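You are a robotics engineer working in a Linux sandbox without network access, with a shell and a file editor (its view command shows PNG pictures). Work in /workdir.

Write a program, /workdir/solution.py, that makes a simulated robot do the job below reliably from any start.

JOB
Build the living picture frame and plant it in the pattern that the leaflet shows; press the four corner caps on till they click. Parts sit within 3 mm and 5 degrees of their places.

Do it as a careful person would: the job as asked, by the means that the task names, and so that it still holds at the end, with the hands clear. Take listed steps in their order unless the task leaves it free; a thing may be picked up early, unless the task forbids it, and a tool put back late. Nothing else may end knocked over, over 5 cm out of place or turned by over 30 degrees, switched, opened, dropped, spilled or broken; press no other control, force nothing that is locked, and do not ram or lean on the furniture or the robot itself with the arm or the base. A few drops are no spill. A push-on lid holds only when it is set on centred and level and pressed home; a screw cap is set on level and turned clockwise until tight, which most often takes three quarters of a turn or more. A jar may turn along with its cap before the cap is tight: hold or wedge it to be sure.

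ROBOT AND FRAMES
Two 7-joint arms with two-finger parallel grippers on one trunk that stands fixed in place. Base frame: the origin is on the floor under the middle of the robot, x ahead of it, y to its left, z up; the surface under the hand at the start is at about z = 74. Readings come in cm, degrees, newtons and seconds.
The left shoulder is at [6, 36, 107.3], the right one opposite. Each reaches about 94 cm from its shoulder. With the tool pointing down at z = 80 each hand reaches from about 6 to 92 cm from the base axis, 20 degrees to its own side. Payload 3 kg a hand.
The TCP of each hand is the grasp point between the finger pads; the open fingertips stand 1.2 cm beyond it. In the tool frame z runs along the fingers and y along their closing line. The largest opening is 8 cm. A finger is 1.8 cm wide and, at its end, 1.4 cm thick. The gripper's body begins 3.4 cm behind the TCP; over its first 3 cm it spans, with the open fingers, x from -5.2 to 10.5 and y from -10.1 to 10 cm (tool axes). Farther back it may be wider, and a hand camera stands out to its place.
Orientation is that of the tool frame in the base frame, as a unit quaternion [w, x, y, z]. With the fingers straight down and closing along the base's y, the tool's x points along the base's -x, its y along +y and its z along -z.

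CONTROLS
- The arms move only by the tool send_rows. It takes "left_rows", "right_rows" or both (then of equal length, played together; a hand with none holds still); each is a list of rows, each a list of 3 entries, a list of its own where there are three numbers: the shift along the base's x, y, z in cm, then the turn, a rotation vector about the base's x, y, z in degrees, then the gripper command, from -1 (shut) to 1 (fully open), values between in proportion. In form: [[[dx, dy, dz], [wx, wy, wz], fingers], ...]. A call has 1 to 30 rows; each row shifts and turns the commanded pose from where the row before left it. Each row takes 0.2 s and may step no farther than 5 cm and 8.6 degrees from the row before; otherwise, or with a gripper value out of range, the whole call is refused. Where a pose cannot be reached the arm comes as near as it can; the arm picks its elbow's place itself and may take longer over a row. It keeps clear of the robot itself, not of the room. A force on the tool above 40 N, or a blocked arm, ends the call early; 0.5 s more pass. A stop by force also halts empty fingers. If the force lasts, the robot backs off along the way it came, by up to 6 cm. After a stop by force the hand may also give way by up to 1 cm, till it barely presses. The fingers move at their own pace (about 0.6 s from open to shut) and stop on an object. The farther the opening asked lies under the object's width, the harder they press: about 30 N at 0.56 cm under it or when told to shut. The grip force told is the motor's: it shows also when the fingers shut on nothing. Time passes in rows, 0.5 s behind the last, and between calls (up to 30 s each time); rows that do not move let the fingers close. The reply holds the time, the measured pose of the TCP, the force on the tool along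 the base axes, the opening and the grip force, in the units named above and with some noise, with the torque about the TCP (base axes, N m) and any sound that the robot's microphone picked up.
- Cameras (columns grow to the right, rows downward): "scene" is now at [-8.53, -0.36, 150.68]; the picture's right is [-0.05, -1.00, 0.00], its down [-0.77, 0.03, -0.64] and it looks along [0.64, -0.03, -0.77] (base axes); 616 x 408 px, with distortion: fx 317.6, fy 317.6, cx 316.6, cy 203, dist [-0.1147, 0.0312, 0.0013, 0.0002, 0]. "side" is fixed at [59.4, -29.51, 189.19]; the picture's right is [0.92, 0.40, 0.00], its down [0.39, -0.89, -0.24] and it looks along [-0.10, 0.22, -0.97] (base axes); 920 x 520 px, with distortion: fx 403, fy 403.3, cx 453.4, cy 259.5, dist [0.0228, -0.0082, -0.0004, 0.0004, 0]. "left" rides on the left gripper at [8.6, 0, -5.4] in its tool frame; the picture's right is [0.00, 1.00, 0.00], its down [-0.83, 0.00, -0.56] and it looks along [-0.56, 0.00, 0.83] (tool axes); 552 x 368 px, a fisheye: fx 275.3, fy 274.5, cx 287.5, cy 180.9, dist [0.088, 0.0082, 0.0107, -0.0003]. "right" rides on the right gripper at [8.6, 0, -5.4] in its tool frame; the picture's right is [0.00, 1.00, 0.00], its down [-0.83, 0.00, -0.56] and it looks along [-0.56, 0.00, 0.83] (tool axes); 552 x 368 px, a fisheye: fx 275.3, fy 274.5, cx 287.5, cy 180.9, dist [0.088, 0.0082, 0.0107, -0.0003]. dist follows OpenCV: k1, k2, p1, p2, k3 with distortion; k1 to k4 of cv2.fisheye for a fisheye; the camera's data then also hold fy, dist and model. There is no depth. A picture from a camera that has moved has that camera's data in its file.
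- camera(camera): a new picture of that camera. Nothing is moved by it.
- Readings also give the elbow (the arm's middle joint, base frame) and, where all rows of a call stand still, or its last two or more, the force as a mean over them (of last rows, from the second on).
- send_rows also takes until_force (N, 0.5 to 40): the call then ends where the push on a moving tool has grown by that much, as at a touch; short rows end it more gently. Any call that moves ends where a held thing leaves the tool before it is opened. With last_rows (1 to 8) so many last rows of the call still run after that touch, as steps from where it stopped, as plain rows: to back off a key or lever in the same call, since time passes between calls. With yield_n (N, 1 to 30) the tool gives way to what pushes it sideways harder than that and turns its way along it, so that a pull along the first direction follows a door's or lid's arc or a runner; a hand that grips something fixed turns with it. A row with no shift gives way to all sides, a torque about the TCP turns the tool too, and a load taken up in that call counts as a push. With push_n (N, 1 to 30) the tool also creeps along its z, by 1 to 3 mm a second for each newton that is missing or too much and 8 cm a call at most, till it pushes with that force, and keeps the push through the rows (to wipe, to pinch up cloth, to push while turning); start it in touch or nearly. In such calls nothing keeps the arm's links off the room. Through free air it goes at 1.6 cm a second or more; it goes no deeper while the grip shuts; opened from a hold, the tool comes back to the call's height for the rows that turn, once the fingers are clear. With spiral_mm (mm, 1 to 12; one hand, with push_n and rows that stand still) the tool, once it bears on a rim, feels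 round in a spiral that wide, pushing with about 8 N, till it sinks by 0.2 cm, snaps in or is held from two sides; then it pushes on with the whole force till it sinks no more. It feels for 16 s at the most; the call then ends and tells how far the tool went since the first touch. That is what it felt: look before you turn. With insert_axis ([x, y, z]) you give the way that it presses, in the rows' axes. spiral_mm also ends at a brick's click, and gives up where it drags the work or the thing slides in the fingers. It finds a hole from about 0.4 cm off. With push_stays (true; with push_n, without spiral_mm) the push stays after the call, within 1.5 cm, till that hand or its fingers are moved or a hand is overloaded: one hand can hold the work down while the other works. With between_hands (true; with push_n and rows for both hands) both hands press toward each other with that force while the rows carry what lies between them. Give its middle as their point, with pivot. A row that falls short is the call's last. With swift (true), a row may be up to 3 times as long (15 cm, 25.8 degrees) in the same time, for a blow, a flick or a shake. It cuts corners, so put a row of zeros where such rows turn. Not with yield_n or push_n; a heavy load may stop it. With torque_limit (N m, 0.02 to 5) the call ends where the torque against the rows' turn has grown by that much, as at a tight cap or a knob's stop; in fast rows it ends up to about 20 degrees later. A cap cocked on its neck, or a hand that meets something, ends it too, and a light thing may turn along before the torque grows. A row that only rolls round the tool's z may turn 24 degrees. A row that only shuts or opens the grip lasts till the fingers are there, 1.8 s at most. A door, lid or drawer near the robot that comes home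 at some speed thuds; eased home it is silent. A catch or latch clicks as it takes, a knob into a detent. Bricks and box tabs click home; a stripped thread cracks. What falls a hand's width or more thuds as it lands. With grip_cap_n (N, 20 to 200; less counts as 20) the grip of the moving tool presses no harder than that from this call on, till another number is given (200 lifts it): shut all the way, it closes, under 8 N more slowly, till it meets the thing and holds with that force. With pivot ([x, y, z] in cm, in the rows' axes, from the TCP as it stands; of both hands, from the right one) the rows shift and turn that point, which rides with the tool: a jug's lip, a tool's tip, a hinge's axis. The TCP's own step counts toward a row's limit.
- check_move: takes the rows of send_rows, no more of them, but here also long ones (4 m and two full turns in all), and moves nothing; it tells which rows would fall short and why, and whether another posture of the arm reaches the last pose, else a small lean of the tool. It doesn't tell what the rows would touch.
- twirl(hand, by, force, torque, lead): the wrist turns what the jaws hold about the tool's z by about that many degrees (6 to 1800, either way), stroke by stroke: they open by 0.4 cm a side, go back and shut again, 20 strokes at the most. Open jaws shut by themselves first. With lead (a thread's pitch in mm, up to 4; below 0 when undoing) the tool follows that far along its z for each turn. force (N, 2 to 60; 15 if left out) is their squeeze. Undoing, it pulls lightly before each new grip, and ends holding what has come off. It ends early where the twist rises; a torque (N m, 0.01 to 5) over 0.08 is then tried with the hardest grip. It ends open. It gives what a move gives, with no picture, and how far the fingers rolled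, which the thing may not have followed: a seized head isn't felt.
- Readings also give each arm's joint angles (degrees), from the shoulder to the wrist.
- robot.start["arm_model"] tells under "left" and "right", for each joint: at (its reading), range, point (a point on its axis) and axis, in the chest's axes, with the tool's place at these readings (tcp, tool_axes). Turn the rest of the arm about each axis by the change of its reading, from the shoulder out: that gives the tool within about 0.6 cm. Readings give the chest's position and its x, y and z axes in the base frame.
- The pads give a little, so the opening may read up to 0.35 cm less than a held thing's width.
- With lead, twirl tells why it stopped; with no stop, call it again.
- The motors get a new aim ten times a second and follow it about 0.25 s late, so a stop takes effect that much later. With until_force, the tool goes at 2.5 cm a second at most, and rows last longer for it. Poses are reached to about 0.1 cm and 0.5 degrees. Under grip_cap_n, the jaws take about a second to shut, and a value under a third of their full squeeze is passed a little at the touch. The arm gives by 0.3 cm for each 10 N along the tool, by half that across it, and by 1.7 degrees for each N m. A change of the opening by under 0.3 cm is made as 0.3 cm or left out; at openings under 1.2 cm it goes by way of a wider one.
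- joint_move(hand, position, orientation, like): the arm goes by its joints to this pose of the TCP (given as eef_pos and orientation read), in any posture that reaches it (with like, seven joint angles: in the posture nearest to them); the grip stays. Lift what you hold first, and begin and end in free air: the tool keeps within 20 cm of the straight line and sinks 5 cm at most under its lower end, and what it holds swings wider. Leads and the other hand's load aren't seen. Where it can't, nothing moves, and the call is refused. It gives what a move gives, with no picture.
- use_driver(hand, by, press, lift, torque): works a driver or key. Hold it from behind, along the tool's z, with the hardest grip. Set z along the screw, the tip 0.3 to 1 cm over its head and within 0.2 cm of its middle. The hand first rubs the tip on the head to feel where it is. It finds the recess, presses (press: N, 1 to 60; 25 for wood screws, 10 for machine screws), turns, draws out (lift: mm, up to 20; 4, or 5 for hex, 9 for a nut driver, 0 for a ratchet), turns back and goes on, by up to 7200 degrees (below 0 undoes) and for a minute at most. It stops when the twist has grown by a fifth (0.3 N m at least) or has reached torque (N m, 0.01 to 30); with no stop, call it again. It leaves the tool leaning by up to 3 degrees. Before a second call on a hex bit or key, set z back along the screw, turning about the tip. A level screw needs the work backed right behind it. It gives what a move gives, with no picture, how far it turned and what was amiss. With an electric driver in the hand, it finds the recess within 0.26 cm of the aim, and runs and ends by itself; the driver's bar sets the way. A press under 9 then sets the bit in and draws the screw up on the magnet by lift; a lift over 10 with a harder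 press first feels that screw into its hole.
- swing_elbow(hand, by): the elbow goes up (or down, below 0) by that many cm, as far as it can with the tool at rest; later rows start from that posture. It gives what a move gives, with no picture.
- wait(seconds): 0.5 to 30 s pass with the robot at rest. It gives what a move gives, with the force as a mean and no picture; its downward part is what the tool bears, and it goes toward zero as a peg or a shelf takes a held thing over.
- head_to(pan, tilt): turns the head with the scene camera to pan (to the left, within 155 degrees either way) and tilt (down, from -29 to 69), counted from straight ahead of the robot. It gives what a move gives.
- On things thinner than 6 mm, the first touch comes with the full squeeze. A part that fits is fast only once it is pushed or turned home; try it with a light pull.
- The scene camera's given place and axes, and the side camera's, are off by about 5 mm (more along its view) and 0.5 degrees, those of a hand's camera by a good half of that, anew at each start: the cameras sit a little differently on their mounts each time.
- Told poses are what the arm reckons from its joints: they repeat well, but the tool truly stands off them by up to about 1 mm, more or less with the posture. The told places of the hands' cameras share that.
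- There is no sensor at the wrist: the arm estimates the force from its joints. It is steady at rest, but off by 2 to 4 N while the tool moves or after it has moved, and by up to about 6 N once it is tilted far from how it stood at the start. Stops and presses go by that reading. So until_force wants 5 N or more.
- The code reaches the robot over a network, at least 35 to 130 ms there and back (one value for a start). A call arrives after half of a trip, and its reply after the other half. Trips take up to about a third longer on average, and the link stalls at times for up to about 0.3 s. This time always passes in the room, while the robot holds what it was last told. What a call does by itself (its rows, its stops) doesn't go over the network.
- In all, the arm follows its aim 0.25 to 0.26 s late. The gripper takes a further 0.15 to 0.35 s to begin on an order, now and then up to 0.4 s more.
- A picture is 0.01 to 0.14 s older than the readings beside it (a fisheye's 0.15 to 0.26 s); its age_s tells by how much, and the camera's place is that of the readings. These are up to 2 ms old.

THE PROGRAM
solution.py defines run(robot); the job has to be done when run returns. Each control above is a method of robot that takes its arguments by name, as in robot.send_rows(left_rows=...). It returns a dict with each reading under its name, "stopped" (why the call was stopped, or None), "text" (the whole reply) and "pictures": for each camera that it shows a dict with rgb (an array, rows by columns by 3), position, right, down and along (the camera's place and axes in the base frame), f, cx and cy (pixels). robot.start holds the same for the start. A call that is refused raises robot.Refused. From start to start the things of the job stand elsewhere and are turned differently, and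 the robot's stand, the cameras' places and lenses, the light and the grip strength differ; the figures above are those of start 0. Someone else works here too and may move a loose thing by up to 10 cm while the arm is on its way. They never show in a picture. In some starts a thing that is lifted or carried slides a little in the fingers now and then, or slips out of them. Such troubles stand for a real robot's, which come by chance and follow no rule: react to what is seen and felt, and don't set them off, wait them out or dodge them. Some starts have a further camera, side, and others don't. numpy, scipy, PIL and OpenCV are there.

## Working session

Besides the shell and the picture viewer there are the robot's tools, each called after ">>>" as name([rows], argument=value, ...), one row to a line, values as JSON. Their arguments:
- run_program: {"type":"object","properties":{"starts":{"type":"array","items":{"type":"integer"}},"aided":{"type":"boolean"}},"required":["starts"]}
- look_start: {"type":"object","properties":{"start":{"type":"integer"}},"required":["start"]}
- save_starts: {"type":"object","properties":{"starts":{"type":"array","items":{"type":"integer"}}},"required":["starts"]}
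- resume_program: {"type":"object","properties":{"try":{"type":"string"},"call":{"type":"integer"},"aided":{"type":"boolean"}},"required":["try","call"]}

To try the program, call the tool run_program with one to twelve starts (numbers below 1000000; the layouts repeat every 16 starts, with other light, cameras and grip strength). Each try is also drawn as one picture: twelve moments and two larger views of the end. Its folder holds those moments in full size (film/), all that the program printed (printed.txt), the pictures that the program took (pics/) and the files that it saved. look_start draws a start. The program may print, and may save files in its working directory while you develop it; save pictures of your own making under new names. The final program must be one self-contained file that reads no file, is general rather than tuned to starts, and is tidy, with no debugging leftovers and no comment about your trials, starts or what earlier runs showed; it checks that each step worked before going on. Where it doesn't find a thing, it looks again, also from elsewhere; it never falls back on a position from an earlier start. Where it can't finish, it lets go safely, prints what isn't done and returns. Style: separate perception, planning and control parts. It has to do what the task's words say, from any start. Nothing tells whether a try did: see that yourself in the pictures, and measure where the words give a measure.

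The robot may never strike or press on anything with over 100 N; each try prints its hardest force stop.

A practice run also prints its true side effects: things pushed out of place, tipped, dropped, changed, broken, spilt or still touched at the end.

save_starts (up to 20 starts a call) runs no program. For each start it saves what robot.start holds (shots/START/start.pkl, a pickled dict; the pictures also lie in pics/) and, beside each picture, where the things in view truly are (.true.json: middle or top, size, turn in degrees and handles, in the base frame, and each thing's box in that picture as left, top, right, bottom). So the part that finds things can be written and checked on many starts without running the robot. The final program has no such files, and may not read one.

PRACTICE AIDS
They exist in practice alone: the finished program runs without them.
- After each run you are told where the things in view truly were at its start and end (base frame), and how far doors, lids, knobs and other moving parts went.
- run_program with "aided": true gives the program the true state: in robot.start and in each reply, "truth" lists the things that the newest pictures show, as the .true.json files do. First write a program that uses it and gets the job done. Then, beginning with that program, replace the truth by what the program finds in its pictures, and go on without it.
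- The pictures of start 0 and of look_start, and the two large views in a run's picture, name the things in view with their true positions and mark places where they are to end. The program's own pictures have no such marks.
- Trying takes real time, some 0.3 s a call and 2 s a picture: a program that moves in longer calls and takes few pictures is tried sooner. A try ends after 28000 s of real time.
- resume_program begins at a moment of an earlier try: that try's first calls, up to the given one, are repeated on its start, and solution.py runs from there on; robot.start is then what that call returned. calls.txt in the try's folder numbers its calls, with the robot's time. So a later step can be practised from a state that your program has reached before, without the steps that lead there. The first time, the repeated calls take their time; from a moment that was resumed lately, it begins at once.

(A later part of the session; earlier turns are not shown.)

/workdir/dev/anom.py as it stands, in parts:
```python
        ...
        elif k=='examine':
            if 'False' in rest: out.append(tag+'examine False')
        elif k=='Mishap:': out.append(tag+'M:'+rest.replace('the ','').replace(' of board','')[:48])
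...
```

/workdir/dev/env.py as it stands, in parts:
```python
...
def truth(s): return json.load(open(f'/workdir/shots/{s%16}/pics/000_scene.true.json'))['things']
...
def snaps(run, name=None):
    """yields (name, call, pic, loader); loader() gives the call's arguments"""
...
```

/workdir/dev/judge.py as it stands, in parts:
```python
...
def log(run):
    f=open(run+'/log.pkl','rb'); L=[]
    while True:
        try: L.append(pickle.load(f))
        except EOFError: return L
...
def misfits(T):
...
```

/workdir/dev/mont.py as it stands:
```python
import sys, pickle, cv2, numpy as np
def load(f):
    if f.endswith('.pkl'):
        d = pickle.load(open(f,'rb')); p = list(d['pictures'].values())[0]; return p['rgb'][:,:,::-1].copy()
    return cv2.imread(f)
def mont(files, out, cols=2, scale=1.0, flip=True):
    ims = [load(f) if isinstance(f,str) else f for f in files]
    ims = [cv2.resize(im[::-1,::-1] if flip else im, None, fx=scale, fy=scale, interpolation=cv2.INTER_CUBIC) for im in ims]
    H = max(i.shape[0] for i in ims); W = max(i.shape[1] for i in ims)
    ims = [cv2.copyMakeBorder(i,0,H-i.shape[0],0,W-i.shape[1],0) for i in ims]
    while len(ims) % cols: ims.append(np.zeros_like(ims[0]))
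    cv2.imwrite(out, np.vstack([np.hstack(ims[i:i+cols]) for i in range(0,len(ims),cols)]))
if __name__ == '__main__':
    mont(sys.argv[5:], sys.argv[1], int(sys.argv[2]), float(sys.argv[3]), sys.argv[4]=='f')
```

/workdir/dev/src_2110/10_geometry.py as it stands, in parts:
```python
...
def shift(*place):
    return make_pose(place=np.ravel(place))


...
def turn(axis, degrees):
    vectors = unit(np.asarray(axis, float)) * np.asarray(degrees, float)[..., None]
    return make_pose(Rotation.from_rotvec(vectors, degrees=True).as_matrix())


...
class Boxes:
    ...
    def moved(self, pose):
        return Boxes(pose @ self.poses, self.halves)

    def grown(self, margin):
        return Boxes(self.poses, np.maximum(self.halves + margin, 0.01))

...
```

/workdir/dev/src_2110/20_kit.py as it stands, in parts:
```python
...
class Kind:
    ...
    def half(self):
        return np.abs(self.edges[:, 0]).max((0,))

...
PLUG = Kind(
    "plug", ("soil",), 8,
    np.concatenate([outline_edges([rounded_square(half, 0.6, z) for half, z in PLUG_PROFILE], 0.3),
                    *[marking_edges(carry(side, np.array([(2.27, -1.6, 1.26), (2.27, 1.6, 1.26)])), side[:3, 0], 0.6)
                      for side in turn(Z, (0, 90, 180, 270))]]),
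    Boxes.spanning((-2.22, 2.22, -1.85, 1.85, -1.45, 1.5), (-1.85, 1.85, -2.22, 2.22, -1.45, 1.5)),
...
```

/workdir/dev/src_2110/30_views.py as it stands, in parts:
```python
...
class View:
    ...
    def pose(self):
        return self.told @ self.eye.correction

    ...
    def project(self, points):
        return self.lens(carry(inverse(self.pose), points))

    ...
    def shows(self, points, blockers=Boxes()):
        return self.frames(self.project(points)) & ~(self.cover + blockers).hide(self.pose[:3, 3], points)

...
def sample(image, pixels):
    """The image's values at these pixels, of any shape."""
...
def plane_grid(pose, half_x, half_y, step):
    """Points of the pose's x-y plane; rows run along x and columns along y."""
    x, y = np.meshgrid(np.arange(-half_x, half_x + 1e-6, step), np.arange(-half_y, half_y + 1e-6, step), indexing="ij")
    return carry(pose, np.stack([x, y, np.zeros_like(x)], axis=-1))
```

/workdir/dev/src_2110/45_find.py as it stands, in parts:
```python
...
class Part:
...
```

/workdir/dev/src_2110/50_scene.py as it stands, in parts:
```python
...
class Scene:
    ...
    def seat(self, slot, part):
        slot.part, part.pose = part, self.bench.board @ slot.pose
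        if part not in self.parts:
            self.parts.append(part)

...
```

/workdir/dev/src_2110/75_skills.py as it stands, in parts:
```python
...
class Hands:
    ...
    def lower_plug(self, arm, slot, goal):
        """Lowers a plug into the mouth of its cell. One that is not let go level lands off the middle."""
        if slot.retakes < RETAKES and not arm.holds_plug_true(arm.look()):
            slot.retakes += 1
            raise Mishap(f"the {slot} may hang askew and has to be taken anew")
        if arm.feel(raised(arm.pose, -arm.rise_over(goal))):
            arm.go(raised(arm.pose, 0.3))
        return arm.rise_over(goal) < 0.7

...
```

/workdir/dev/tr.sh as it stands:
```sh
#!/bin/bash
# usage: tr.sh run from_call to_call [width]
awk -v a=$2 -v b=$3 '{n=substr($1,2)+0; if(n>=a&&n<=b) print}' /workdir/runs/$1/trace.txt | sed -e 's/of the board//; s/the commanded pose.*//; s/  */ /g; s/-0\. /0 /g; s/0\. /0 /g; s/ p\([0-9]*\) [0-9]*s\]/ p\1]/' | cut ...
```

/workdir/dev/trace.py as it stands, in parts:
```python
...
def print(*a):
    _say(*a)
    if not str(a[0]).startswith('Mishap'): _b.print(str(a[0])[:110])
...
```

>>> run_program(starts=[350,329,323,305,306,309,311,314], aided=true)

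```text
start 350: the program ran to its end; ended at 1341 s after 882 calls; force stops 0; side effects: none; picture: runs/046_start350/film.png
truly, at the start (base frame, cm): long frame side middle [65.0, -19.0, 76.9], turned 0.0 degrees; short frame side middle [65.5, -47.8, 75.0], turned -171.0 degrees; long frame side middle [65.0, -24.5, 76.9], turned 0.0 degrees; short frame side middle [68.2, -34.5, 76.9], turned -90.0 degrees; long divider middle [51.5, 0.5, 76.8], turned -90.0 degrees; short divider middle [54.5, -31.0, 76.6], turned 0.0 degrees; short divider middle [54.5, -35.5, 76.6], turned 0.0 degrees; short divider middle [54.5, -40.0, 76.6], turned 0.0 degrees; purple echeveria plug middle [67.6, 27.5, 77.8], turned 139.0 degrees; blue echeveria plug middle [75.8, 29.7, 77.8], turned -154.0 degrees; golden sedum plug middle [73.9, 19.4, 77.9], turned 120.0 degrees; houseleek plug middle [73.5, 40.5, 77.8], turned 166.0 degrees; houseleek plug middle [85.0, 27.1, 77.8], turned 126.0 degrees; golden sedum plug middle [49.9, 47.0, 77.6], turned -117.0 degrees; blue echeveria plug middle [83.6, 35.3, 77.8], turned 28.0 degrees; purple echeveria plug middle [80.9, 46.5, 77.6], turned 137.0 degrees
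truly, at the end (base frame, cm): long frame side middle [60.8, 0.5, 78.1], turned 90.0 degrees; short frame side middle [67.2, -11.8, 78.1], turned 180.0 degrees; long frame side middle [73.8, 0.5, 78.1], turned 90.0 degrees; short frame side middle [67.4, 12.8, 78.1], turned 180.0 degrees; long divider middle [67.3, 0.5, 77.6], turned -90.0 degrees; short divider middle [67.3, 0.5, 77.8], turned 0.0 degrees; short divider middle [67.3, 6.2, 77.8], turned -1.0 degrees; short divider middle [67.3, -5.3, 77.8], turned 0.0 degrees; purple echeveria plug middle [70.2, 9.1, 79.0], turned 180.0 degrees; blue echeveria plug middle [70.3, 3.3, 79.0], turned 90.0 degrees; golden sedum plug middle [70.2, -2.5, 79.1], turned 90.0 degrees; houseleek plug middle [70.1, -8.2, 79.0], turned 90.0 degrees; houseleek plug middle [64.5, 9.1, 79.0], turned 180.0 degrees; golden sedum plug middle [64.5, 3.3, 79.1], turned -180.0 degrees; blue echeveria plug middle [64.4, -2.4, 79.0], turned -91.0 degrees; purple echeveria plug middle [64.4, -8.2, 79.0], turned -90.0 degrees
The frame is built and planted.

start 329: the program ran to its end; ended at 1332 s after 849 calls; force stops 0; side effects: none; picture: runs/046_start329/film.png
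truly, at the start (base frame, cm): long frame side middle [70.0, -19.0, 76.9], turned 0.0 degrees; short frame side middle [76.5, -30.0, 76.9], turned 0.0 degrees; long frame side middle [70.0, -24.5, 76.9], turned 0.0 degrees; short frame side middle [81.6, -45.2, 76.8], turned -120.0 degrees; long divider middle [56.5, 0.5, 76.8], turned -90.0 degrees; short divider middle [59.5, -31.0, 76.6], turned 0.0 degrees; short divider middle [59.5, -35.5, 76.6], turned 0.0 degrees; short divider middle [59.5, -40.0, 76.6], turned 0.0 degrees; purple echeveria plug middle [76.1, 21.4, 77.8], turned -153.0 degrees; blue echeveria plug middle [61.8, 44.2, 77.8], turned -93.0 degrees; golden sedum plug middle [83.3, 32.5, 77.9], turned -89.0 degrees; houseleek plug middle [61.5, 22.4, 77.8], turned -90.0 degrees; houseleek plug middle [53.6, 41.7, 77.8], turned -4.0 degrees; golden sedum plug middle [73.2, 37.8, 77.9], turned -37.0 degrees; blue echeveria plug middle [90.1, 40.5, 77.8], turned -153.0 degrees; purple echeveria plug middle [73.8, 47.7, 77.3], turned 83.0 degrees
truly, at the end (base frame, cm): long frame side middle [78.8, 0.4, 78.1], turned 90.0 degrees; short frame side middle [72.4, 12.6, 78.1], turned 0.0 degrees; long frame side middle [65.9, 0.3, 78.1], turned 90.0 degrees; short frame side middle [72.4, -11.9, 78.1], turned -180.0 degrees; long divider middle [72.4, 0.4, 77.6], turned -90.0 degrees; short divider middle [72.3, 0.4, 77.8], turned 0.0 degrees; short divider middle [72.4, -5.4, 77.8], turned 0.0 degrees; short divider middle [72.3, 6.1, 77.8], turned 0.0 degrees; purple echeveria plug middle [75.2, 9.0, 79.0], turned -90.0 degrees; blue echeveria plug middle [75.3, 3.3, 79.0], turned -180.0 degrees; golden sedum plug middle [75.2, -2.5, 79.1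], turned -180.0 degrees; houseleek plug middle [75.3, -8.3, 79.0], turned 0.0 degrees; houseleek plug middle [69.4, 9.0, 79.0], turned 0.0 degrees; golden sedum plug middle [69.4, 3.2, 79.1], turned -90.0 degrees; blue echeveria plug middle [69.5, -2.5, 79.0], turned 180.0 degrees; purple echeveria plug middle [69.5, -8.4, 79.0], turned 90.0 degrees
The frame is built and planted.

start 323: the program ran to its end; ended at 1086 s after 713 calls; force stops 0; side effects: none; picture: runs/046_start323/film.png
truly, at the start (base frame, cm): long frame side middle [53.7, -17.2, 76.9], turned 6.0 degrees; short frame side middle [64.4, -32.0, 76.9], turned 171.0 degrees; long frame side middle [55.0, -24.5, 76.9], turned 0.0 degrees; short frame side middle [76.5, -47.4, 75.0], turned -178.0 degrees; long divider middle [41.5, 0.5, 76.8], turned -90.0 degrees; short divider middle [44.5, -31.0, 76.6], turned 0.0 degrees; short divider middle [44.5, -35.5, 76.6], turned 0.0 degrees; short divider middle [44.5, -40.0, 76.6], turned 0.0 degrees; purple echeveria plug middle [68.6, 43.0, 77.8], turned 173.0 degrees; blue echeveria plug middle [48.9, 42.6, 77.8], turned -99.0 degrees; golden sedum plug middle [62.1, 30.7, 77.9], turned 57.0 degrees; houseleek plug middle [39.5, 41.8, 77.8], turned 44.0 degrees; houseleek plug middle [72.8, 30.7, 77.8], turned 152.0 degrees; golden sedum plug middle [46.5, 31.2, 77.9], turned -90.0 degrees; blue echeveria plug middle [65.9, 19.2, 77.8], turned -156.0 degrees; purple echeveria plug middle [58.7, 47.8, 77.4], turned -109.0 degrees
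truly, at the end (base frame, cm): long frame side middle [50.6, 0.6, 78.1], turned 90.0 degrees; short frame side middle [57.0, 12.9, 78.1], turned -180.0 degrees; long frame side middle [63.5, 0.7, 78.1], turned 90.0 degrees; short frame side middle [57.1, -11.6, 78.1], turned 0.0 degrees; long divider middle [57.1, 0.6, 77.6], turned -90.0 degrees; short divider middle [57.1, 0.6, 77.8], turned 0.0 degrees; short divider middle [57.1, 6.4, 77.8], turned 0.0 degrees; short divider middle [57.1, -5.2, 77.8], turned 1.0 degrees; purple echeveria plug middle [59.9, 9.3, 79.0], turned -179.0 degrees; blue echeveria plug middle [59.9, 3.6, 79.0], turned -180.0 degrees; golden sedum plug middle [54.2, 3.5, 79.1], turned 1.0 degrees; houseleek plug middle [54.2, 9.2, 79.0], turned 0.0 degrees; houseleek plug middle [60.0, -8.1, 79.0], turned 90.0 degrees; golden sedum plug middle [59.9, -2.3, 79.1], turned -179.0 degrees; blue echeveria plug middle [54.2, -2.3, 79.0], turned 90.0 degrees; purple echeveria plug middle [54.2, -8.1, 79.0], turned -180.0 degrees
The frame is built and planted.

start 305: the program ran to its end; ended at 1097 s after 739 calls; force stops 0; side effects: none; picture: runs/046_start305/film.png
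truly, at the start (base frame, cm): long frame side middle [54.0, -12.5, 76.9], turned 175.0 degrees; short frame side middle [61.5, -25.0, 76.9], turned 0.0 degrees; long frame side middle [55.0, -19.5, 76.9], turned 0.0 degrees; short frame side middle [74.0, -28.7, 76.9], turned 97.0 degrees; long divider middle [41.5, 5.5, 76.8], turned -90.0 degrees; short divider middle [44.5, -26.0, 76.6], turned 0.0 degrees; short divider middle [44.5, -30.5, 76.6], turned 0.0 degrees; short divider middle [44.5, -35.0, 76.6], turned 0.0 degrees; purple echeveria plug middle [51.4, 48.2, 77.8], turned -35.0 degrees; blue echeveria plug middle [39.0, 45.7, 77.8], turned 27.0 degrees; golden sedum plug middle [61.1, 37.4, 77.9], turned 141.0 degrees; houseleek plug middle [46.5, 27.4, 77.8], turned -90.0 degrees; houseleek plug middle [75.0, 36.7, 77.8], turned 94.0 degrees; golden sedum plug middle [67.3, 28.5, 77.9], turned 45.0 degrees; blue echeveria plug middle [72.5, 49.6, 77.8], turned -8.0 degrees; purple echeveria plug middle [59.5, 23.9, 77.8], turned 14.0 degrees
truly, at the end (base frame, cm): long frame side middle [50.6, 5.6, 78.1], turned -90.0 degrees; short frame side middle [57.2, 17.9, 78.1], turned 0.0 degrees; long frame side middle [63.5, 5.6, 78.1], turned 90.0 degrees; short frame side middle [57.1, -6.6, 78.1], turned 0.0 degrees; long divider middle [57.1, 5.6, 77.6], turned -90.0 degrees; short divider middle [57.1, -0.2, 77.8], turned 0.0 degrees; short divider middle [57.2, 11.4, 77.8], turned 0.0 degrees; short divider middle [57.1, 5.7, 77.8], turned 0.0 degrees; purple echeveria plug middle [60.1, 14.4, 79.0], turned -179.0 degrees; blue echeveria plug middle [54.2, 2.7, 79.0], turned -90.0 degrees; golden sedum plug middle [54.2, 8.5, 79.1], turned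 90.0 degrees; houseleek plug middle [60.0, -3.1, 79.0], turned -180.0 degrees; houseleek plug middle [54.2, 14.3, 79.0], turned 180.0 degrees; golden sedum plug middle [60.0, 2.7, 79.1], turned 0.0 degrees; blue echeveria plug middle [60.0, 8.5, 79.0], turned 0.0 degrees; purple echeveria plug middle [54.3, -3.0, 79.0], turned 0.0 degrees
The frame is built and planted.

start 306: the program ran to its end; ended at 1271 s after 795 calls; force stops 0; side effects: none; picture: runs/046_start306/film.png
truly, at the start (base frame, cm): long frame side middle [60.0, -14.0, 76.9], turned 0.0 degrees; short frame side middle [81.1, -36.3, 76.9], turned -72.0 degrees; long frame side middle [60.0, -19.5, 76.9], turned 0.0 degrees; short frame side middle [66.5, -30.2, 76.9], turned 0.0 degrees; long divider middle [46.5, 5.5, 76.8], turned -90.0 degrees; short divider middle [49.5, -26.0, 76.6], turned 0.0 degrees; short divider middle [49.5, -30.5, 76.6], turned 0.0 degrees; short divider middle [49.5, -35.0, 76.6], turned 0.0 degrees; purple echeveria plug middle [67.4, 24.2, 77.8], turned 130.0 degrees; blue echeveria plug middle [48.1, 48.5, 77.8], turned -90.0 degrees; golden sedum plug middle [68.6, 32.5, 77.9], turned 17.0 degrees; houseleek plug middle [69.4, 52.6, 77.3], turned -4.0 degrees; houseleek plug middle [68.5, 44.7, 77.8], turned -20.0 degrees; golden sedum plug middle [58.0, 46.9, 77.9], turned 126.0 degrees; blue echeveria plug middle [77.8, 38.4, 77.8], turned -16.0 degrees; purple echeveria plug middle [78.7, 48.6, 77.8], turned -41.0 degrees
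truly, at the end (base frame, cm): long frame side middle [55.6, 5.6, 78.1], turned 90.0 degrees; short frame side middle [62.0, -6.7, 78.1], turned 0.0 degrees; long frame side middle [68.5, 5.5, 78.1], turned 90.0 degrees; short frame side middle [62.1, 17.7, 78.1], turned 0.0 degrees; long divider middle [62.1, 5.5, 77.6], turned -90.0 degrees; short divider middle [62.0, -0.2, 77.8], turned 0.0 degrees; short divider middle [62.1, 11.4, 77.8], turned 0.0 degrees; short divider middle [62.1, 5.5, 77.8], turned 0.0 degrees; purple echeveria plug middle [59.1, -3.2, 79.0], turned 90.0 degrees; blue echeveria plug middle [65.0, 8.3, 79.0], turned 179.0 degrees; golden sedum plug middle [64.9, 2.5, 79.1], turned -90.0 degrees; houseleek plug middle [59.2, 14.2, 79.0], turned -180.0 degrees; houseleek plug middle [65.0, -3.2, 79.0], turned -90.0 degrees; golden sedum plug middle [59.2, 8.4, 79.1], turned -1.0 degrees; blue echeveria plug middle [59.2, 2.7, 79.0], turned 0.0 degrees; purple echeveria plug middle [65.0, 14.2, 79.0], turned -90.0 degrees
The frame is built and planted.

start 309: the program ran to its end; ended at 1192 s after 792 calls; force stops 0; side effects: none; picture: runs/046_start309/film.png
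truly, at the start (base frame, cm): long frame side middle [60.0, -14.0, 76.9], turned 0.0 degrees; short frame side middle [66.5, -25.0, 76.9], turned 0.0 degrees; long frame side middle [60.0, -19.5, 76.9], turned 0.0 degrees; short frame side middle [66.5, -30.2, 76.9], turned 0.0 degrees; long divider middle [46.5, 5.5, 76.8], turned -90.0 degrees; short divider middle [49.5, -26.0, 76.6], turned 0.0 degrees; short divider middle [49.5, -30.5, 76.6], turned 0.0 degrees; short divider middle [49.5, -35.0, 76.6], turned 0.0 degrees; purple echeveria plug middle [68.8, 26.7, 77.8], turned -98.0 degrees; blue echeveria plug middle [45.5, 51.9, 77.5], turned 142.0 degrees; golden sedum plug middle [57.2, 52.6, 77.5], turned -57.0 degrees; houseleek plug middle [61.7, 29.1, 77.8], turned 3.0 degrees; houseleek plug middle [79.5, 35.7, 77.8], turned 67.0 degrees; golden sedum plug middle [67.1, 43.7, 77.9], turned 17.0 degrees; blue echeveria plug middle [69.8, 52.2, 77.5], turned -110.0 degrees; purple echeveria plug middle [64.2, 36.2, 77.8], turned -3.0 degrees
truly, at the end (base frame, cm): long frame side middle [55.7, 5.5, 78.1], turned 90.0 degrees; short frame side middle [62.2, 17.8, 78.1], turned 0.0 degrees; long frame side middle [68.6, 5.5, 78.1], turned 90.0 degrees; short frame side middle [62.1, -6.7, 78.1], turned 0.0 degrees; long divider middle [62.2, 5.6, 77.6], turned -90.0 degrees; short divider middle [62.3, -0.2, 77.8], turned 0.0 degrees; short divider middle [62.2, 11.4, 77.8], turned 0.0 degrees; short divider middle [62.2, 5.5, 77.8], turned 0.0 degrees; purple echeveria plug middle [59.2, -3.2, 79.0], turned -90.0 degrees; blue echeveria plug middle [65.1, 8.5, 79.0], turned 0.0 degrees; golden sedum plug middle [59.3, 8.5, 79.1], turned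 180.0 degrees; houseleek plug middle [65.0, -3.1, 79.0], turned -90.0 degrees; houseleek plug middle [59.4, 14.2, 79.0], turned 90.0 degrees; golden sedum plug middle [65.0, 2.6, 79.1], turned -90.0 degrees; blue echeveria plug middle [59.4, 2.6, 79.0], turned -90.0 degrees; purple echeveria plug middle [65.1, 14.2, 79.0], turned 90.0 degrees
The frame is built and planted.

start 311: the program ran to its end; ended at 1078 s after 694 calls; force stops 0; side effects: none; picture: runs/046_start311/film.png
truly, at the start (base frame, cm): long frame side middle [65.0, -29.0, 76.9], turned 0.0 degrees; short frame side middle [71.5, -40.0, 76.9], turned 0.0 degrees; long frame side middle [65.0, -34.5, 76.9], turned 0.0 degrees; short frame side middle [71.5, -45.2, 76.9], turned 0.0 degrees; long divider middle [51.5, -9.5, 76.8], turned -90.0 degrees; short divider middle [54.5, -41.0, 76.6], turned 0.0 degrees; short divider middle [54.5, -45.5, 76.6], turned 0.0 degrees; short divider middle [54.5, -50.0, 76.6], turned 0.0 degrees; purple echeveria plug middle [78.0, 34.0, 77.8], turned -4.0 degrees; blue echeveria plug middle [50.4, 31.7, 77.8], turned -173.0 degrees; golden sedum plug middle [82.1, 24.8, 77.9], turned 81.0 degrees; houseleek plug middle [67.5, 10.3, 77.8], turned 102.0 degrees; houseleek plug middle [69.9, 29.9, 77.8], turned -5.0 degrees; golden sedum plug middle [56.5, 21.2, 77.9], turned -90.0 degrees; blue echeveria plug middle [59.1, 33.2, 77.8], turned -142.0 degrees; purple echeveria plug middle [75.8, 11.2, 77.8], turned 47.0 degrees
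truly, at the end (base frame, cm): long frame side middle [60.7, -9.3, 78.1], turned 90.0 degrees; short frame side middle [67.1, 2.9, 78.1], turned 0.0 degrees; long frame side middle [73.6, -9.3, 78.1], turned 90.0 degrees; short frame side middle [67.2, -21.6, 78.1], turned 0.0 degrees; long divider middle [67.1, -9.4, 77.6], turned -90.0 degrees; short divider middle [67.2, -9.3, 77.8], turned 1.0 degrees; short divider middle [67.1, -3.6, 77.8], turned 0.0 degrees; short divider middle [67.2, -15.2, 77.8], turned 0.0 degrees; purple echeveria plug middle [70.0, -0.6, 79.0], turned 0.0 degrees; blue echeveria plug middle [64.2, -12.3, 79.0], turned 91.0 degrees; golden sedum plug middle [64.2, -6.5, 79.1], turned 0.0 degrees; houseleek plug middle [70.3, -18.0, 79.0], turned 90.0 degrees; houseleek plug middle [64.2, -0.7, 79.0], turned 0.0 degrees; golden sedum plug middle [70.0, -12.3, 79.1], turned -180.0 degrees; blue echeveria plug middle [69.9, -6.5, 79.0], turned 90.0 degrees; purple echeveria plug middle [64.3, -18.1, 79.0], turned 0.0 degrees
The frame is built and planted.

start 314: the program ran to its end; ended at 992 s after 642 calls; force stops 0; side effects: none; picture: runs/046_start314/film.png
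truly, at the start (base frame, cm): long frame side middle [50.0, -29.0, 76.9], turned 0.0 degrees; short frame side middle [56.5, -40.0, 76.9], turned 0.0 degrees; long frame side middle [50.0, -34.5, 76.9], turned 0.0 degrees; short frame side middle [67.9, -45.7, 76.9], turned -96.0 degrees; long divider middle [36.5, -9.5, 76.8], turned -90.0 degrees; short divider middle [39.5, -41.0, 76.6], turned 0.0 degrees; short divider middle [39.5, -45.5, 76.6], turned 0.0 degrees; short divider middle [39.5, -50.0, 76.6], turned 0.0 degrees; purple echeveria plug middle [34.2, 31.8, 77.8], turned 128.0 degrees; blue echeveria plug middle [41.5, 30.0, 77.8], turned -90.0 degrees; golden sedum plug middle [57.0, 19.8, 77.9], turned 85.0 degrees; houseleek plug middle [57.6, 12.2, 77.8], turned -162.0 degrees; houseleek plug middle [69.6, 30.9, 77.8], turned -97.0 degrees; golden sedum plug middle [52.7, 29.0, 77.9], turned -2.0 degrees; blue echeveria plug middle [70.5, 20.3, 77.8], turned 60.0 degrees; purple echeveria plug middle [63.4, 35.0, 77.8], turned -93.0 degrees
truly, at the end (base frame, cm): long frame side middle [45.5, -9.5, 78.1], turned 90.0 degrees; short frame side middle [52.0, 2.7, 78.1], turned 0.0 degrees; long frame side middle [58.4, -9.5, 78.1], turned 90.0 degrees; short frame side middle [51.9, -21.8, 78.1], turned 180.0 degrees; long divider middle [52.0, -9.4, 77.6], turned -90.0 degrees; short divider middle [52.0, -15.2, 77.8], turned 0.0 degrees; short divider middle [52.0, -3.7, 77.8], turned 0.0 degrees; short divider middle [52.0, -9.4, 77.8], turned 0.0 degrees; purple echeveria plug middle [49.2, -18.1, 79.0], turned 180.0 degrees; blue echeveria plug middle [49.1, -12.3, 79.0], turned -180.0 degrees; golden sedum plug middle [49.1, -6.6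, 79.1], turned 0.0 degrees; houseleek plug middle [49.1, -0.8, 79.0], turned -90.0 degrees; houseleek plug middle [54.8, -18.2, 79.0], turned -180.0 degrees; golden sedum plug middle [54.9, -12.4, 79.1], turned -90.0 degrees; blue echeveria plug middle [54.9, -6.6, 79.0], turned 0.0 degrees; purple echeveria plug middle [54.9, -0.8, 79.0], turned -91.0 degrees
The frame is built and planted.
```

```bash
cd /workdir; python3 dev/judge.py 046 | cut -c1-200; python3 dev/anom.py 046 | sed 's/examine False/xF/g; s/ may hang askew and//g' | cut -c1-620; cat dev/judge.py
```

```text
046_start305 1097s long frame 0.12 0.0 0 0|short frame 0.08 0.0 0 0|long div 0.04 0.0 0 0|short div 0.08 0.0 0 0|plug 0.15 0.1 1 0
046_start306 1271s long frame 0.08 0.0 0 0|short frame 0.04 0.0 0 0|long div 0.04 0.0 0 0|short div 0.08 0.0 0 0|plug 0.12 0.1 1 0
046_start309 1192s long frame 0.10 0.0 0 0|short frame 0.08 0.0 0 0|long div 0.06 0.0 0 0|short div 0.14 0.0 0 0|plug 0.13 0.1 0 0
046_start311 1078s long frame 0.09 0.0 0 0|short frame 0.05 0.0 0 0|long div 0.07 0.0 0 0|short div 0.07 0.0 1 0|plug 0.22 0.1 1 0
046_start314 992s long frame 0.07 0.0 0 0|short frame 0.09 0.0 0 0|long div 0.12 0.0 0 0|short div 0.12 0.0 0 0|plug 0.19 0.1 1 0
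046_start323 1086s long frame 0.07 0.0 0 0|short frame 0.07 0.0 0 0|long div 0.05 0.0 0 0|short div 0.06 0.0 1 0|plug 0.14 0.1 1 0
046_start329 1332s long frame 0.08 0.0 0 0|short frame 0.08 0.0 0 0|long div 0.06 0.0 0 0|short div 0.08 0.0 0 1|plug 0.08 0.1 0 0
046_start350 1341s long frame 0.11 0.0 0 0|short frame 0.11 0.0 0 0|long div 0.01 0.0 0 0|short div 0.10 0.0 1 0|plug 0.14 0.1 1 0
64 plugs mean [ 0.01 -0.02] sd [0.06 0.05] largest [0.12 0.13 0.14 0.14 0.15 0.15 0.19 0.22]
46_start305 | 440/p69 M: purple plug at x 2.9, y 8.7 ; 516/p83 M: blue plug at x 2.9, y 2.9 ha; 567/p93 xF
46_start306 | 549/p88 M: green plug at x -2.9, y 8.7 ; 573/p93 xF; 642/p105 M: plug slipped out of fingers.; 657/p109 xF; 690/p115 M: fingers met something on their way to plug.; 711/p120 M: fingers met something on their way to plug.; 760/p130 xF
46_start309 | 226/p44 track False 0.00; 226/p44 M: cap is no longer where it was.; 478/p78 M: blue plug at x 2.9, y 2.9 ha; 502/p83 xF; 640/p106 M: gold plug at x -2.9, y 2.9 h; 660/p110 xF; 707/p118 M: blue plug at x -2.9, y -2.9 ; 731/p123 xF
46_start311 | 526/p84 M: green plug at x 2.9, y -8.7 ; 549/p89 xF
46_start314 | 
46_start323 | 648/p104 held [-0.0, 0.0, 4.2] 0.77; 654/p105 M: purple plug at x -2.9, y -8.7 may hang askew an; 680/p110 xF
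46_start329 | 90/p22 M: long side slipped out of fingers.; 278/p50 spiral; 285/p51 track [0.4, 0.0, 0.0]; 398/p65 track [-0.4, 0.1, 0.0]; 426/p69 track [-0.4, 0.1, 0.0]; 451/p72 xF; 457/p74 track [-0.4, 0.1, 0.0]; 503/p81 M: purple plug at x 2.9, y 8.7 ; 528/p86 xF; 661/p110 M: green plug at x -2.9, y 8.7 ; 685/p115 xF; 790/p133 M: purple plug at x -2.9, y -8.7 may hang askew an; 796/p134 held [-0.1, -0.0, 5.5] 0.83; 797/p134 M: plug slipped out of fingers.; 813/p138 xF
46_start350 | 112/p26 board [0.24, 0.05, -0.05]; 203/p39 unwind; 308/p50 M: cap lies otherwise than planned for.; 357/p57 M: cap slipped out of fingers.; 640/p102 M: plug slipped out of fingers.; 656/p106 xF; 731/p119 M: gold plug at x -2.9, y 2.9 h; 755/p124 xF
# usage: judge.py prefix... ; misfit of every part against the frame's own pose (aided runs: last truth; others: results/*.txt)
import sys,re,os; sys.path.insert(0,'/workdir/dev')
import pickle, glob, numpy as np
np.set_printoptions(precision=2, suppress=True, linewidth=200)
def log(run):
    f=open(run+'/log.pkl','rb'); L=[]
    while True:
        try: L.append(pickle.load(f))
        except EOFError: return L
SP={'long frame':([(6.4,0),(-6.4,0)],78.1,(1,.5)),'short frame':([(0,12.2),(0,-12.2)],78.1,(.7,1)),'long div':([(0,0)],77.6,(1,.3)),'short div':([(0,0),(0,5.8),(0,-5.8)],77.8,(.7,.5)),'plug':([(x,y) for x in (2.9,-2.9) for y in (8.7,2.9,-2.9,-8.7)],79.03,(0,0))}
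def misfits(T):
    c=np.mean([t['centre'] for t in T if 'frame side' in t['name']],0)[:2]; rows=[]
    for n,(spots,z,w) in SP.items():
        for t in T:
            if n in t['name']:
                p=np.array(t['centre'][:2])-c; s=min(np.array(spots),key=lambda s:np.linalg.norm(p-s)); rows.append((n,t,s,p-s,np.array(w),z))
    J=lambda s:np.array([[1,0,-s[1]],[0,1,s[0]]])
    x=np.linalg.lstsq(np.concatenate([J(s)*w[:,None] for n,t,s,d,w,z in rows]),np.concatenate([d*w for n,t,s,d,w,z in rows]),rcond=None)[0]
    return [(n,t,s,d-J(s)@x,t['centre'][2]-z,abs((t['yaw']-np.degrees(x[2])+45)%90-45)) for n,t,s,d,w,z in rows]
if __name__=='__main__':
  P=[]
  for run in sorted(sum((glob.glob(f'/workdir/runs/{a}*') for a in sys.argv[1:]),[])):
    L=log(run); T=L[-1][2].get('truth')
    if not T or 'built and planted' not in open(run+'/trace.txt').read(): print(run[14:],'not done'); continue
    M=misfits(T['things'] if isinstance(T,dict) else T); P+=[m[3] for m in M if m[0]=='plug']
    print(run[14:],'%.0fs'%(L[-2][2].get('time',0)),'|'.join(f"{n} "+'%.2f %.1f %.0f %.0f'%tuple(np.abs([(np.linalg.norm(m[3]),m[4],m[5],m[1].get('tilt',0)) for m in M if m[0]==n]).max(0)) for n in SP))
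  P=np.array(P); print(len(P),'plugs mean',P.mean(0),'sd',P.std(0),'largest',np.sort(np.linalg.norm(P,axis=1))[-8:])
```

```bash
cd /workdir; grep -h -E 'landed|REPLANT' runs/044_start313/trace.txt runs/046_start311/trace.txt runs/046_start314/trace.txt| cut -c1-150; cat > dev/w5.py <<'E'
from judge import *
for run in ('044_start313','046_start311','046_start314'):
    L=log('/workdir/runs/'+run); T=L[-1][2]['truth']; T=T['things'] if isinstance(T,dict) else T
    print(run,[(m[2].tolist(),m[3].round(2).tolist()) for m in misfits(T) if m[0]=='plug'])
print(T[-1])
E
cd dev; python3 w5.py; grep -h PLAN ../runs/044_start313/trace.txt | tail -9 | cut -c1-190
```

```text
[582 p100 922s]   landed 0.00 0
[613 p106 967s]   landed 0.18 0
[641 p111 1005s]   landed 0.04 0
[669 p116 1043s]   landed 0.14 2
[696 p121 1081s]   landed 0.06 0
[723 p126 1118s]   landed 0.09 0
[750 p131 1156s]   landed 0.00 0
[778 p136 1192s]   landed 0.00 0
[447 p70 708s]   landed 0.13 0
[475 p75 750s]   landed 0.13 2
[502 p80 790s]   landed 0.06 0
[576 p94 905s]   landed 0.08 0
[605 p99 949s]   landed 0.04 0
[633 p104 989s]   landed 0.06 0
[661 p109 1030s]   landed 0.11 2
[688 p114 1068s]   landed 0.04 0
[445 p70 707s]   landed 0.04 0
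[472 p75 745s]   landed 0.06 0
[500 p80 785s]   landed 0.09 2
[527 p85 826s]   landed 0.09 0
[554 p90 864s]   landed 0.00 0
[582 p95 903s]   landed 0.06 0
[609 p100 943s]   landed 0.00 0
[636 p105 983s]   landed 0.14 2
044_start313 [([-2.9, -8.7], [-0.06, 0.03]), ([2.9, 2.9], [0.19, -0.04]), ([2.9, -2.9], [0.01, -0.04]), ([2.9, -8.7], [-0.06, 0.16]), ([-2.9, 8.7], [0.06, 0.03]), ([-2.9, 2.9], [0.09, -0.07]), ([-2.9, -2.9], [0.11, -0.07]), ([2.9, 8.7], [-0.24, -0.14])]
046_start311 [([2.9, 8.7], [-0.01, 0.03]), ([-2.9, -2.9], [-0.06, -0.04]), ([-2.9, 2.9], [-0.03, -0.04]), ([2.9, -8.7], [0.22, 0.03]), ([-2.9, 8.7], [-0.01, -0.04]), ([2.9, -2.9], [-0.06, -0.07]), ([2.9, 2.9], [-0.13, -0.07]), ([-2.9, -8.7], [0.02, -0.04])]
046_start314 [([-2.9, -8.7], [0.15, 0.1]), ([-2.9, -2.9], [0.04, 0.1]), ([-2.9, 2.9], [0.02, 0.0]), ([-2.9, 8.7], [0.0, 0.0]), ([2.9, -8.7], [-0.05, 0.02]), ([2.9, -2.9], [0.04, 0.02]), ([2.9, 2.9], [0.02, 0.02]), ([2.9, 8.7], [0.0, 0.02])]
{'name': 'purple echeveria plug', 'centre': [54.9, -0.8, 79.0], 'size': [4.6, 4.6, 5.8], 'yaw': -91.0, 'tilt': 0, 'foot_top_z': [76.1, 81.9]}
[535 p90 847s] PLAN 0.3s purple plug [76.1, 21.5, 76.4] t0 -> purple plug at x 2.9, y 8.7 of the board l c0.8 o6.7 k0 g[0.0, -0.0, 1.8] yaw -63>-0 tilt 0>0
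[554 p95 876s] PLAN 0.2s purple plug [73.8, 47.5, 75.5] t0 -> purple plug at x 2.9, y 8.7 of the board l c1.0 o6.7 k0 g[-0.0, -0.0, 1.8] yaw 81>-0 tilt 0>0
[582 p100 922s] PLAN 0.2s blue plug [61.8, 44.3, 76.5] t0 -> blue plug at x 2.9, y 2.9 of the board l c1.4 o6.7 k0 g[0.0, 0.3, 1.8] yaw -4>-90 tilt 10>10
[613 p106 967s] PLAN 0.3s gold plug [83.3, 32.6, 76.5] t0 -> gold plug at x 2.9, y -2.9 of the board l c2.2 o6.7 k0 g[0.0, 0.3, 1.8] yaw 0>-90 tilt 10>10
[641 p111 1005s] PLAN 0.3s green plug [61.5, 22.5, 76.4] t0 -> green plug at x 2.9, y -8.7 of the board l c4.2 o6.7 k0 g[0.6, -0.0, 1.8] yaw -90>-0 tilt 20>20
[669 p116 1043s] PLAN 0.1s green plug [53.6, 41.7, 76.4] t0 -> green plug at x -2.9, y 8.7 of the board l c0.7 o6.7 k0 g[0.0, 0.0, 1.8] yaw -5>-0 tilt 0>0
[696 p121 1081s] PLAN 0.1s gold plug [73.2, 37.9, 76.5] t0 -> gold plug at x -2.9, y 2.9 of the board l c2.3 o6.7 k0 g[0.0, 0.0, 1.8] yaw -37>-90 tilt 0>0
[723 p126 1118s] PLAN 0.1s blue plug [90.1, 40.5, 76.4] t0 -> blue plug at x -2.9, y -2.9 of the board l c5.4 o6.7 k0 g[0.0, 0.6, 1.8] yaw 27>-0 tilt 20>20
[750 p131 1156s] PLAN 0.1s purple plug [82.7, 17.5, 76.4] t0 -> purple plug at x -2.9, y -8.7 of the board l c3.5 o6.7 k0 g[-0.0, -0.3, 1.8] yaw 26>-0 tilt 10>10
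```

```bash
cd /workdir/dev; cat > w6.py <<'E'
from env import *
from judge import misfits, log
def match(plug, view, seat, play=12):
    (before, pose), top, step = plug.portrait, shift(0, 0, PLUG.half[2]), 0.04
    grid = plane_grid(pose @ top, 1.8, 1.8, step)
    bare = np.uint8(before.shows(grid.reshape(-1, 3), PLUG.crown.grown(-0.05).moved(pose))).reshape(grid.shape[:2])
    pattern, specks, results = sample(before.specks(), before.project(grid)), view.specks(), []
    for q in range(4):
      for yaw in range(-8, 9, 2):
        grid = plane_grid(seat @ turn(Z, yaw+90*q) @ top, 1.8 + play * step, 1.8 + play * step, step)
        m = cv2.matchTemplate(sample(specks, view.project(grid)), pattern, cv2.TM_CCOEFF_NORMED, mask=bare)
        _, likeness, _, spot = cv2.minMaxLoc(np.nan_to_num(m))
        d=step*(np.array(spot)[::-1]-play); results.append((round(likeness,2), (seat@turn(Z,90*q))[:2,:2]@d, yaw, bare.mean()))
    return max(results,key=lambda r:r[0])
if __name__=='__main__':
 for run in sys.argv[1:]:
    T=log('/workdir/runs/'+run)[-1][2]['truth']; T=T['things'] if isinstance(T,dict) else T
    M={tuple(m[2].round(1)):m[3] for m in misfits(T) if m[0]=='plug'}; last={}
    for n,c,p,ld in snaps(run,'examine'):
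        sc,slot,part,views,board=ld()
        if slot.kind is PLUG and part.portrait and len(views)==1: last[tuple(slot.pose[:2,3].round(1))]=(p,match(part,views[0],board@slot.pose),Part(PLUG,part.portrait[1]).tilt,part.portrait[1][2,3])
    for k,(p,m,t,z) in last.items(): print(run,p,k,'like',m[0],'meas',m[1].round(2),'true',M[k].round(2),'yaw',m[2],'bare %.2f tilt %.0f z %.1f'%(m[3],t,z),flush=True)
E
python3 w6.py 044_start313 046_start311 046_start314
```

```text
044_start313 100 (np.float64(2.9), np.float64(8.7)) like 0.41 meas [-0.36  0.04] true [-0.24 -0.14] yaw -2 bare 0.20 tilt 0 z 75.5
044_start313 105 (np.float64(2.9), np.float64(2.9)) like 0.74 meas [ 0.16 -0.08] true [ 0.19 -0.04] yaw 0 bare 0.27 tilt 1 z 76.5
044_start313 111 (np.float64(2.9), np.float64(-2.9)) like 0.89 meas [-0.   -0.04] true [ 0.01 -0.04] yaw 0 bare 0.27 tilt 1 z 76.5
044_start313 116 (np.float64(2.9), np.float64(-8.7)) like 0.86 meas [0.08 0.08] true [-0.06  0.16] yaw 0 bare 0.38 tilt 1 z 76.4
044_start313 121 (np.float64(-2.9), np.float64(8.7)) like 0.9 meas [0.04 0.04] true [0.06 0.03] yaw 0 bare 0.20 tilt 1 z 76.5
044_start313 126 (np.float64(-2.9), np.float64(2.9)) like 0.82 meas [ 0.04 -0.08] true [ 0.09 -0.07] yaw 0 bare 0.20 tilt 1 z 76.5
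044_start313 131 (np.float64(-2.9), np.float64(-2.9)) like 0.58 meas [ 0.16 -0.  ] true [ 0.11 -0.07] yaw 2 bare 0.37 tilt 1 z 76.5
044_start313 136 (np.float64(-2.9), np.float64(-8.7)) like 0.54 meas [0. 0.] true [-0.06  0.03] yaw 2 bare 0.27 tilt 0 z 76.4
046_start311 70 (np.float64(2.9), np.float64(8.7)) like 0.91 meas [-0.04  0.12] true [-0.01  0.03] yaw 0 bare 0.20 tilt 0 z 76.4
046_start311 75 (np.float64(2.9), np.float64(2.9)) like 0.73 meas [-0.12  0.04] true [-0.13 -0.07] yaw -2 bare 0.26 tilt 1 z 76.4
046_start311 80 (np.float64(2.9), np.float64(-2.9)) like 0.78 meas [0.04 0.04] true [-0.06 -0.07] yaw 0 bare 0.26 tilt 0 z 76.4
046_start311 94 (np.float64(2.9), np.float64(-8.7)) like 0.92 meas [0.08 0.  ] true [0.22 0.03] yaw 0 bare 0.19 tilt 0 z 76.4
046_start311 99 (np.float64(-2.9), np.float64(8.7)) like 0.89 meas [0.04 0.  ] true [-0.01 -0.04] yaw 0 bare 0.20 tilt 0 z 76.5
046_start311 104 (np.float64(-2.9), np.float64(2.9)) like 0.7 meas [-0.04  0.04] true [-0.03 -0.04] yaw 0 bare 0.26 tilt 1 z 76.5
046_start311 109 (np.float64(-2.9), np.float64(-2.9)) like 0.83 meas [-0.08  0.08] true [-0.06 -0.04] yaw -2 bare 0.19 tilt 0 z 76.5
046_start311 114 (np.float64(-2.9), np.float64(-8.7)) like 0.67 meas [ 0.   -0.04] true [ 0.02 -0.04] yaw 0 bare 0.26 tilt 0 z 76.5
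046_start314 70 (np.float64(2.9), np.float64(8.7)) like 0.88 meas [-0.04  0.  ] true [0.   0.02] yaw 0 bare 0.20 tilt 0 z 76.5
046_start314 75 (np.float64(2.9), np.float64(2.9)) like 0.83 meas [-0.04  0.04] true [0.02 0.02] yaw 0 bare 0.20 tilt 0 z 76.5
046_start314 80 (np.float64(2.9), np.float64(-2.9)) like 0.89 meas [ 0.08 -0.04] true [0.04 0.02] yaw 2 bare 0.20 tilt 1 z 76.5
046_start314 85 (np.float64(2.9), np.float64(-8.7)) like 0.88 meas [-0.08 -0.04] true [-0.05  0.02] yaw 0 bare 0.20 tilt 0 z 76.4
046_start314 90 (np.float64(-2.9), np.float64(8.7)) like 0.9 meas [0. 0.] true [0. 0.] yaw 0 bare 0.19 tilt 0 z 76.4
046_start314 95 (np.float64(-2.9), np.float64(2.9)) like 0.77 meas [-0.04 -0.04] true [0.02 0.  ] yaw 0 bare 0.19 tilt 0 z 76.5
046_start314 100 (np.float64(-2.9), np.float64(-2.9)) like 0.89 meas [0. 0.] true [0.04 0.1 ] yaw 0 bare 0.20 tilt 0 z 76.5
046_start314 105 (np.float64(-2.9), np.float64(-8.7)) like 0.86 meas [0.08 0.12] true [0.15 0.1 ] yaw 2 bare 0.10 tilt 1 z 76.5
```

```bash
cd /workdir/dev; python3 - <<'E'
from env import *
for s in range(16):
    for t in truth(s):
        if 'plug' in t['name'] and (t['tilt'] or t['centre'][2]<77.75): print(s,t['name'],t['centre'],t['size'],t['yaw'],t['tilt'],t.get('foot_top_z'))
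E
cd ..; grep -h -o -E "(purple|blue|gold|green) plug \[[0-9., -]*, 7(5\.[0-9]|6\.[0-2])\] t[0-9]*" runs/04[0-9]_*/trace.txt | sort | uniq -c | sort -k5 | head -40; dev/tr.sh 044_start313 535 582 150 | grep -v elbow
```

```text
2 houseleek plug [69.4, 52.6, 77.3] [4.6, 4.6, 5.7] -4.0 17 [73.9, 80.7]
3 purple echeveria plug [58.7, 47.8, 77.4] [4.6, 4.6, 5.8] -109.0 15 [73.9, 80.9]
4 houseleek plug [54.5, 52.3, 77.4] [4.6, 4.6, 5.7] -151.0 14 [73.8, 81.0]
5 blue echeveria plug [45.4, 51.9, 77.5] [4.6, 4.6, 5.8] 142.0 16 [73.8, 81.2]
5 golden sedum plug [57.1, 52.6, 77.5] [4.6, 4.6, 6.0] -57.0 13 [73.9, 81.1]
5 blue echeveria plug [69.8, 52.2, 77.5] [4.6, 4.6, 5.8] -110.0 16 [73.8, 81.1]
9 purple echeveria plug [73.8, 47.7, 77.3] [4.6, 4.6, 5.8] 83.0 18 [73.9, 80.8]
11 blue echeveria plug [55.4, 47.0, 77.4] [4.6, 4.6, 5.8] -177.0 22 [73.8, 81.1]
13 purple echeveria plug [51.7, 47.8, 77.3] [4.6, 4.6, 5.8] -85.0 16 [73.9, 80.7]
14 golden sedum plug [49.9, 46.9, 77.6] [4.6, 4.6, 6.0] -117.0 17 [73.8, 81.4]
14 purple echeveria plug [80.9, 46.5, 77.6] [4.6, 4.6, 5.8] 137.0 20 [73.8, 81.5]
15 blue echeveria plug [53.3, 36.9, 77.5] [4.6, 4.6, 5.8] 106.0 20 [73.8, 81.2]
      2 blue plug [53.3, 36.4, 76.2] t20
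      2 blue plug [55.6, 46.5, 75.9] t12
      1 gold plug [49.9, 46.5, 76.1] t17
      1 gold plug [49.9, 46.5, 76.2] t16
      2 gold plug [50.0, 46.5, 76.2] t16
      3 gold plug [49.9, 46.5, 76.2] t17
      2 purple plug [73.6, 47.2, 76.1] t8
      3 purple plug [73.7, 47.2, 76.2] t14
      2 purple plug [51.7, 47.3, 76.0] t12
      2 purple plug [51.7, 47.3, 76.1] t14
      2 purple plug [58.7, 47.4, 76.0] t9
      1 purple plug [58.5, 47.4, 76.1] t11
      2 purple plug [58.7, 47.4, 76.1] t11
      1 purple plug [58.5, 47.4, 76.1] t14
      2 purple plug [73.8, 47.5, 75.5] t0
      1 purple plug [58.5, 47.5, 76.0] t15
      2 blue plug [45.3, 51.4, 76.2] t14
      1 blue plug [45.5, 51.6, 76.1] t16
      2 blue plug [45.5, 51.6, 76.2] t15
      1 blue plug [69.8, 51.8, 76.1] t14
      2 blue plug [69.7, 51.8, 76.1] t14
      2 green plug [54.6, 51.9, 76.2] t13
      2 blue plug [69.8, 51.9, 76.2] t15
      2 green plug [69.3, 52.2, 75.9] t16
      2 gold plug [57.0, 52.2, 76.1] t10
      1 green plug [69.4, 52.2, 76.1] t16
      2 green plug [69.4, 52.2, 76.1] t17
      1 gold plug [57.2, 52.3, 76.0] t13
      2 gold plug [57.2, 52.3, 76.1] t13
[535 p90] board [0.01 0.01 0.04] 0.82 [ 0.08 0.14 -0.33]
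[535 p90] examine True 1 [-0.01 0.03 0 ] [0.04 0.32]
[535 p90] PLAN 0.3s purple plug [76.1, 21.5, 76.4] t0 -> purple plug at x 2.9, y 8.7 l c0.8 o6.7 k0 g[0.0, -0.0, 1.8] yaw -63>-0 tilt 0>0
[539 p91] track False [ 0 0 0 0 0 0.] sup 0.00
[539 p91] Mishap: the plug is no longer where it was.
[554 p95] search 6.0s dropped [] new ['purple plug [82.7, 17.5, 76.4] t0'] missing [] MB 277
[554 p95] PLAN 0.2s purple plug [73.8, 47.5, 75.5] t0 -> purple plug at x 2.9, y 8.7 l c1.0 o6.7 k0 g[-0.0, -0.0, 1.8] yaw 81>-0 tilt 0>0
[557 p96] track True [-0.06 -0.06 0 0.03 0 0.81] sup 0.68
[564 p97] hold 4.54
[570 p98] drift 1.0
[570 p98] held [0 0 -0.01 0 0 -0.01] sup 0.42
[570 p98] board [-0.05 -0.05 -0.04] 0.84 [ 0.09 0.15 -0.29]
[574 p98] lined [0 0.01] [ 0.18 0.01 -0.06]
[576 p99] drift 1.0
[582 p100] board [ 0.01 -0.02 -0.06] 0.75 [ 0.04 0.11 -0.33]
[582 p100] examine True 1 [-0.05 -0.03 0 ] [0.06 0.06]
[582 p100] landed 0.00 0
[582 p100] PLAN 0.2s blue plug [61.8, 44.3, 76.5] t0 -> blue plug at x 2.9, y 2.9 l c1.4 o6.7 k0 g[0.0, 0.3, 1.8] yaw -4>-90 tilt 10>10
```

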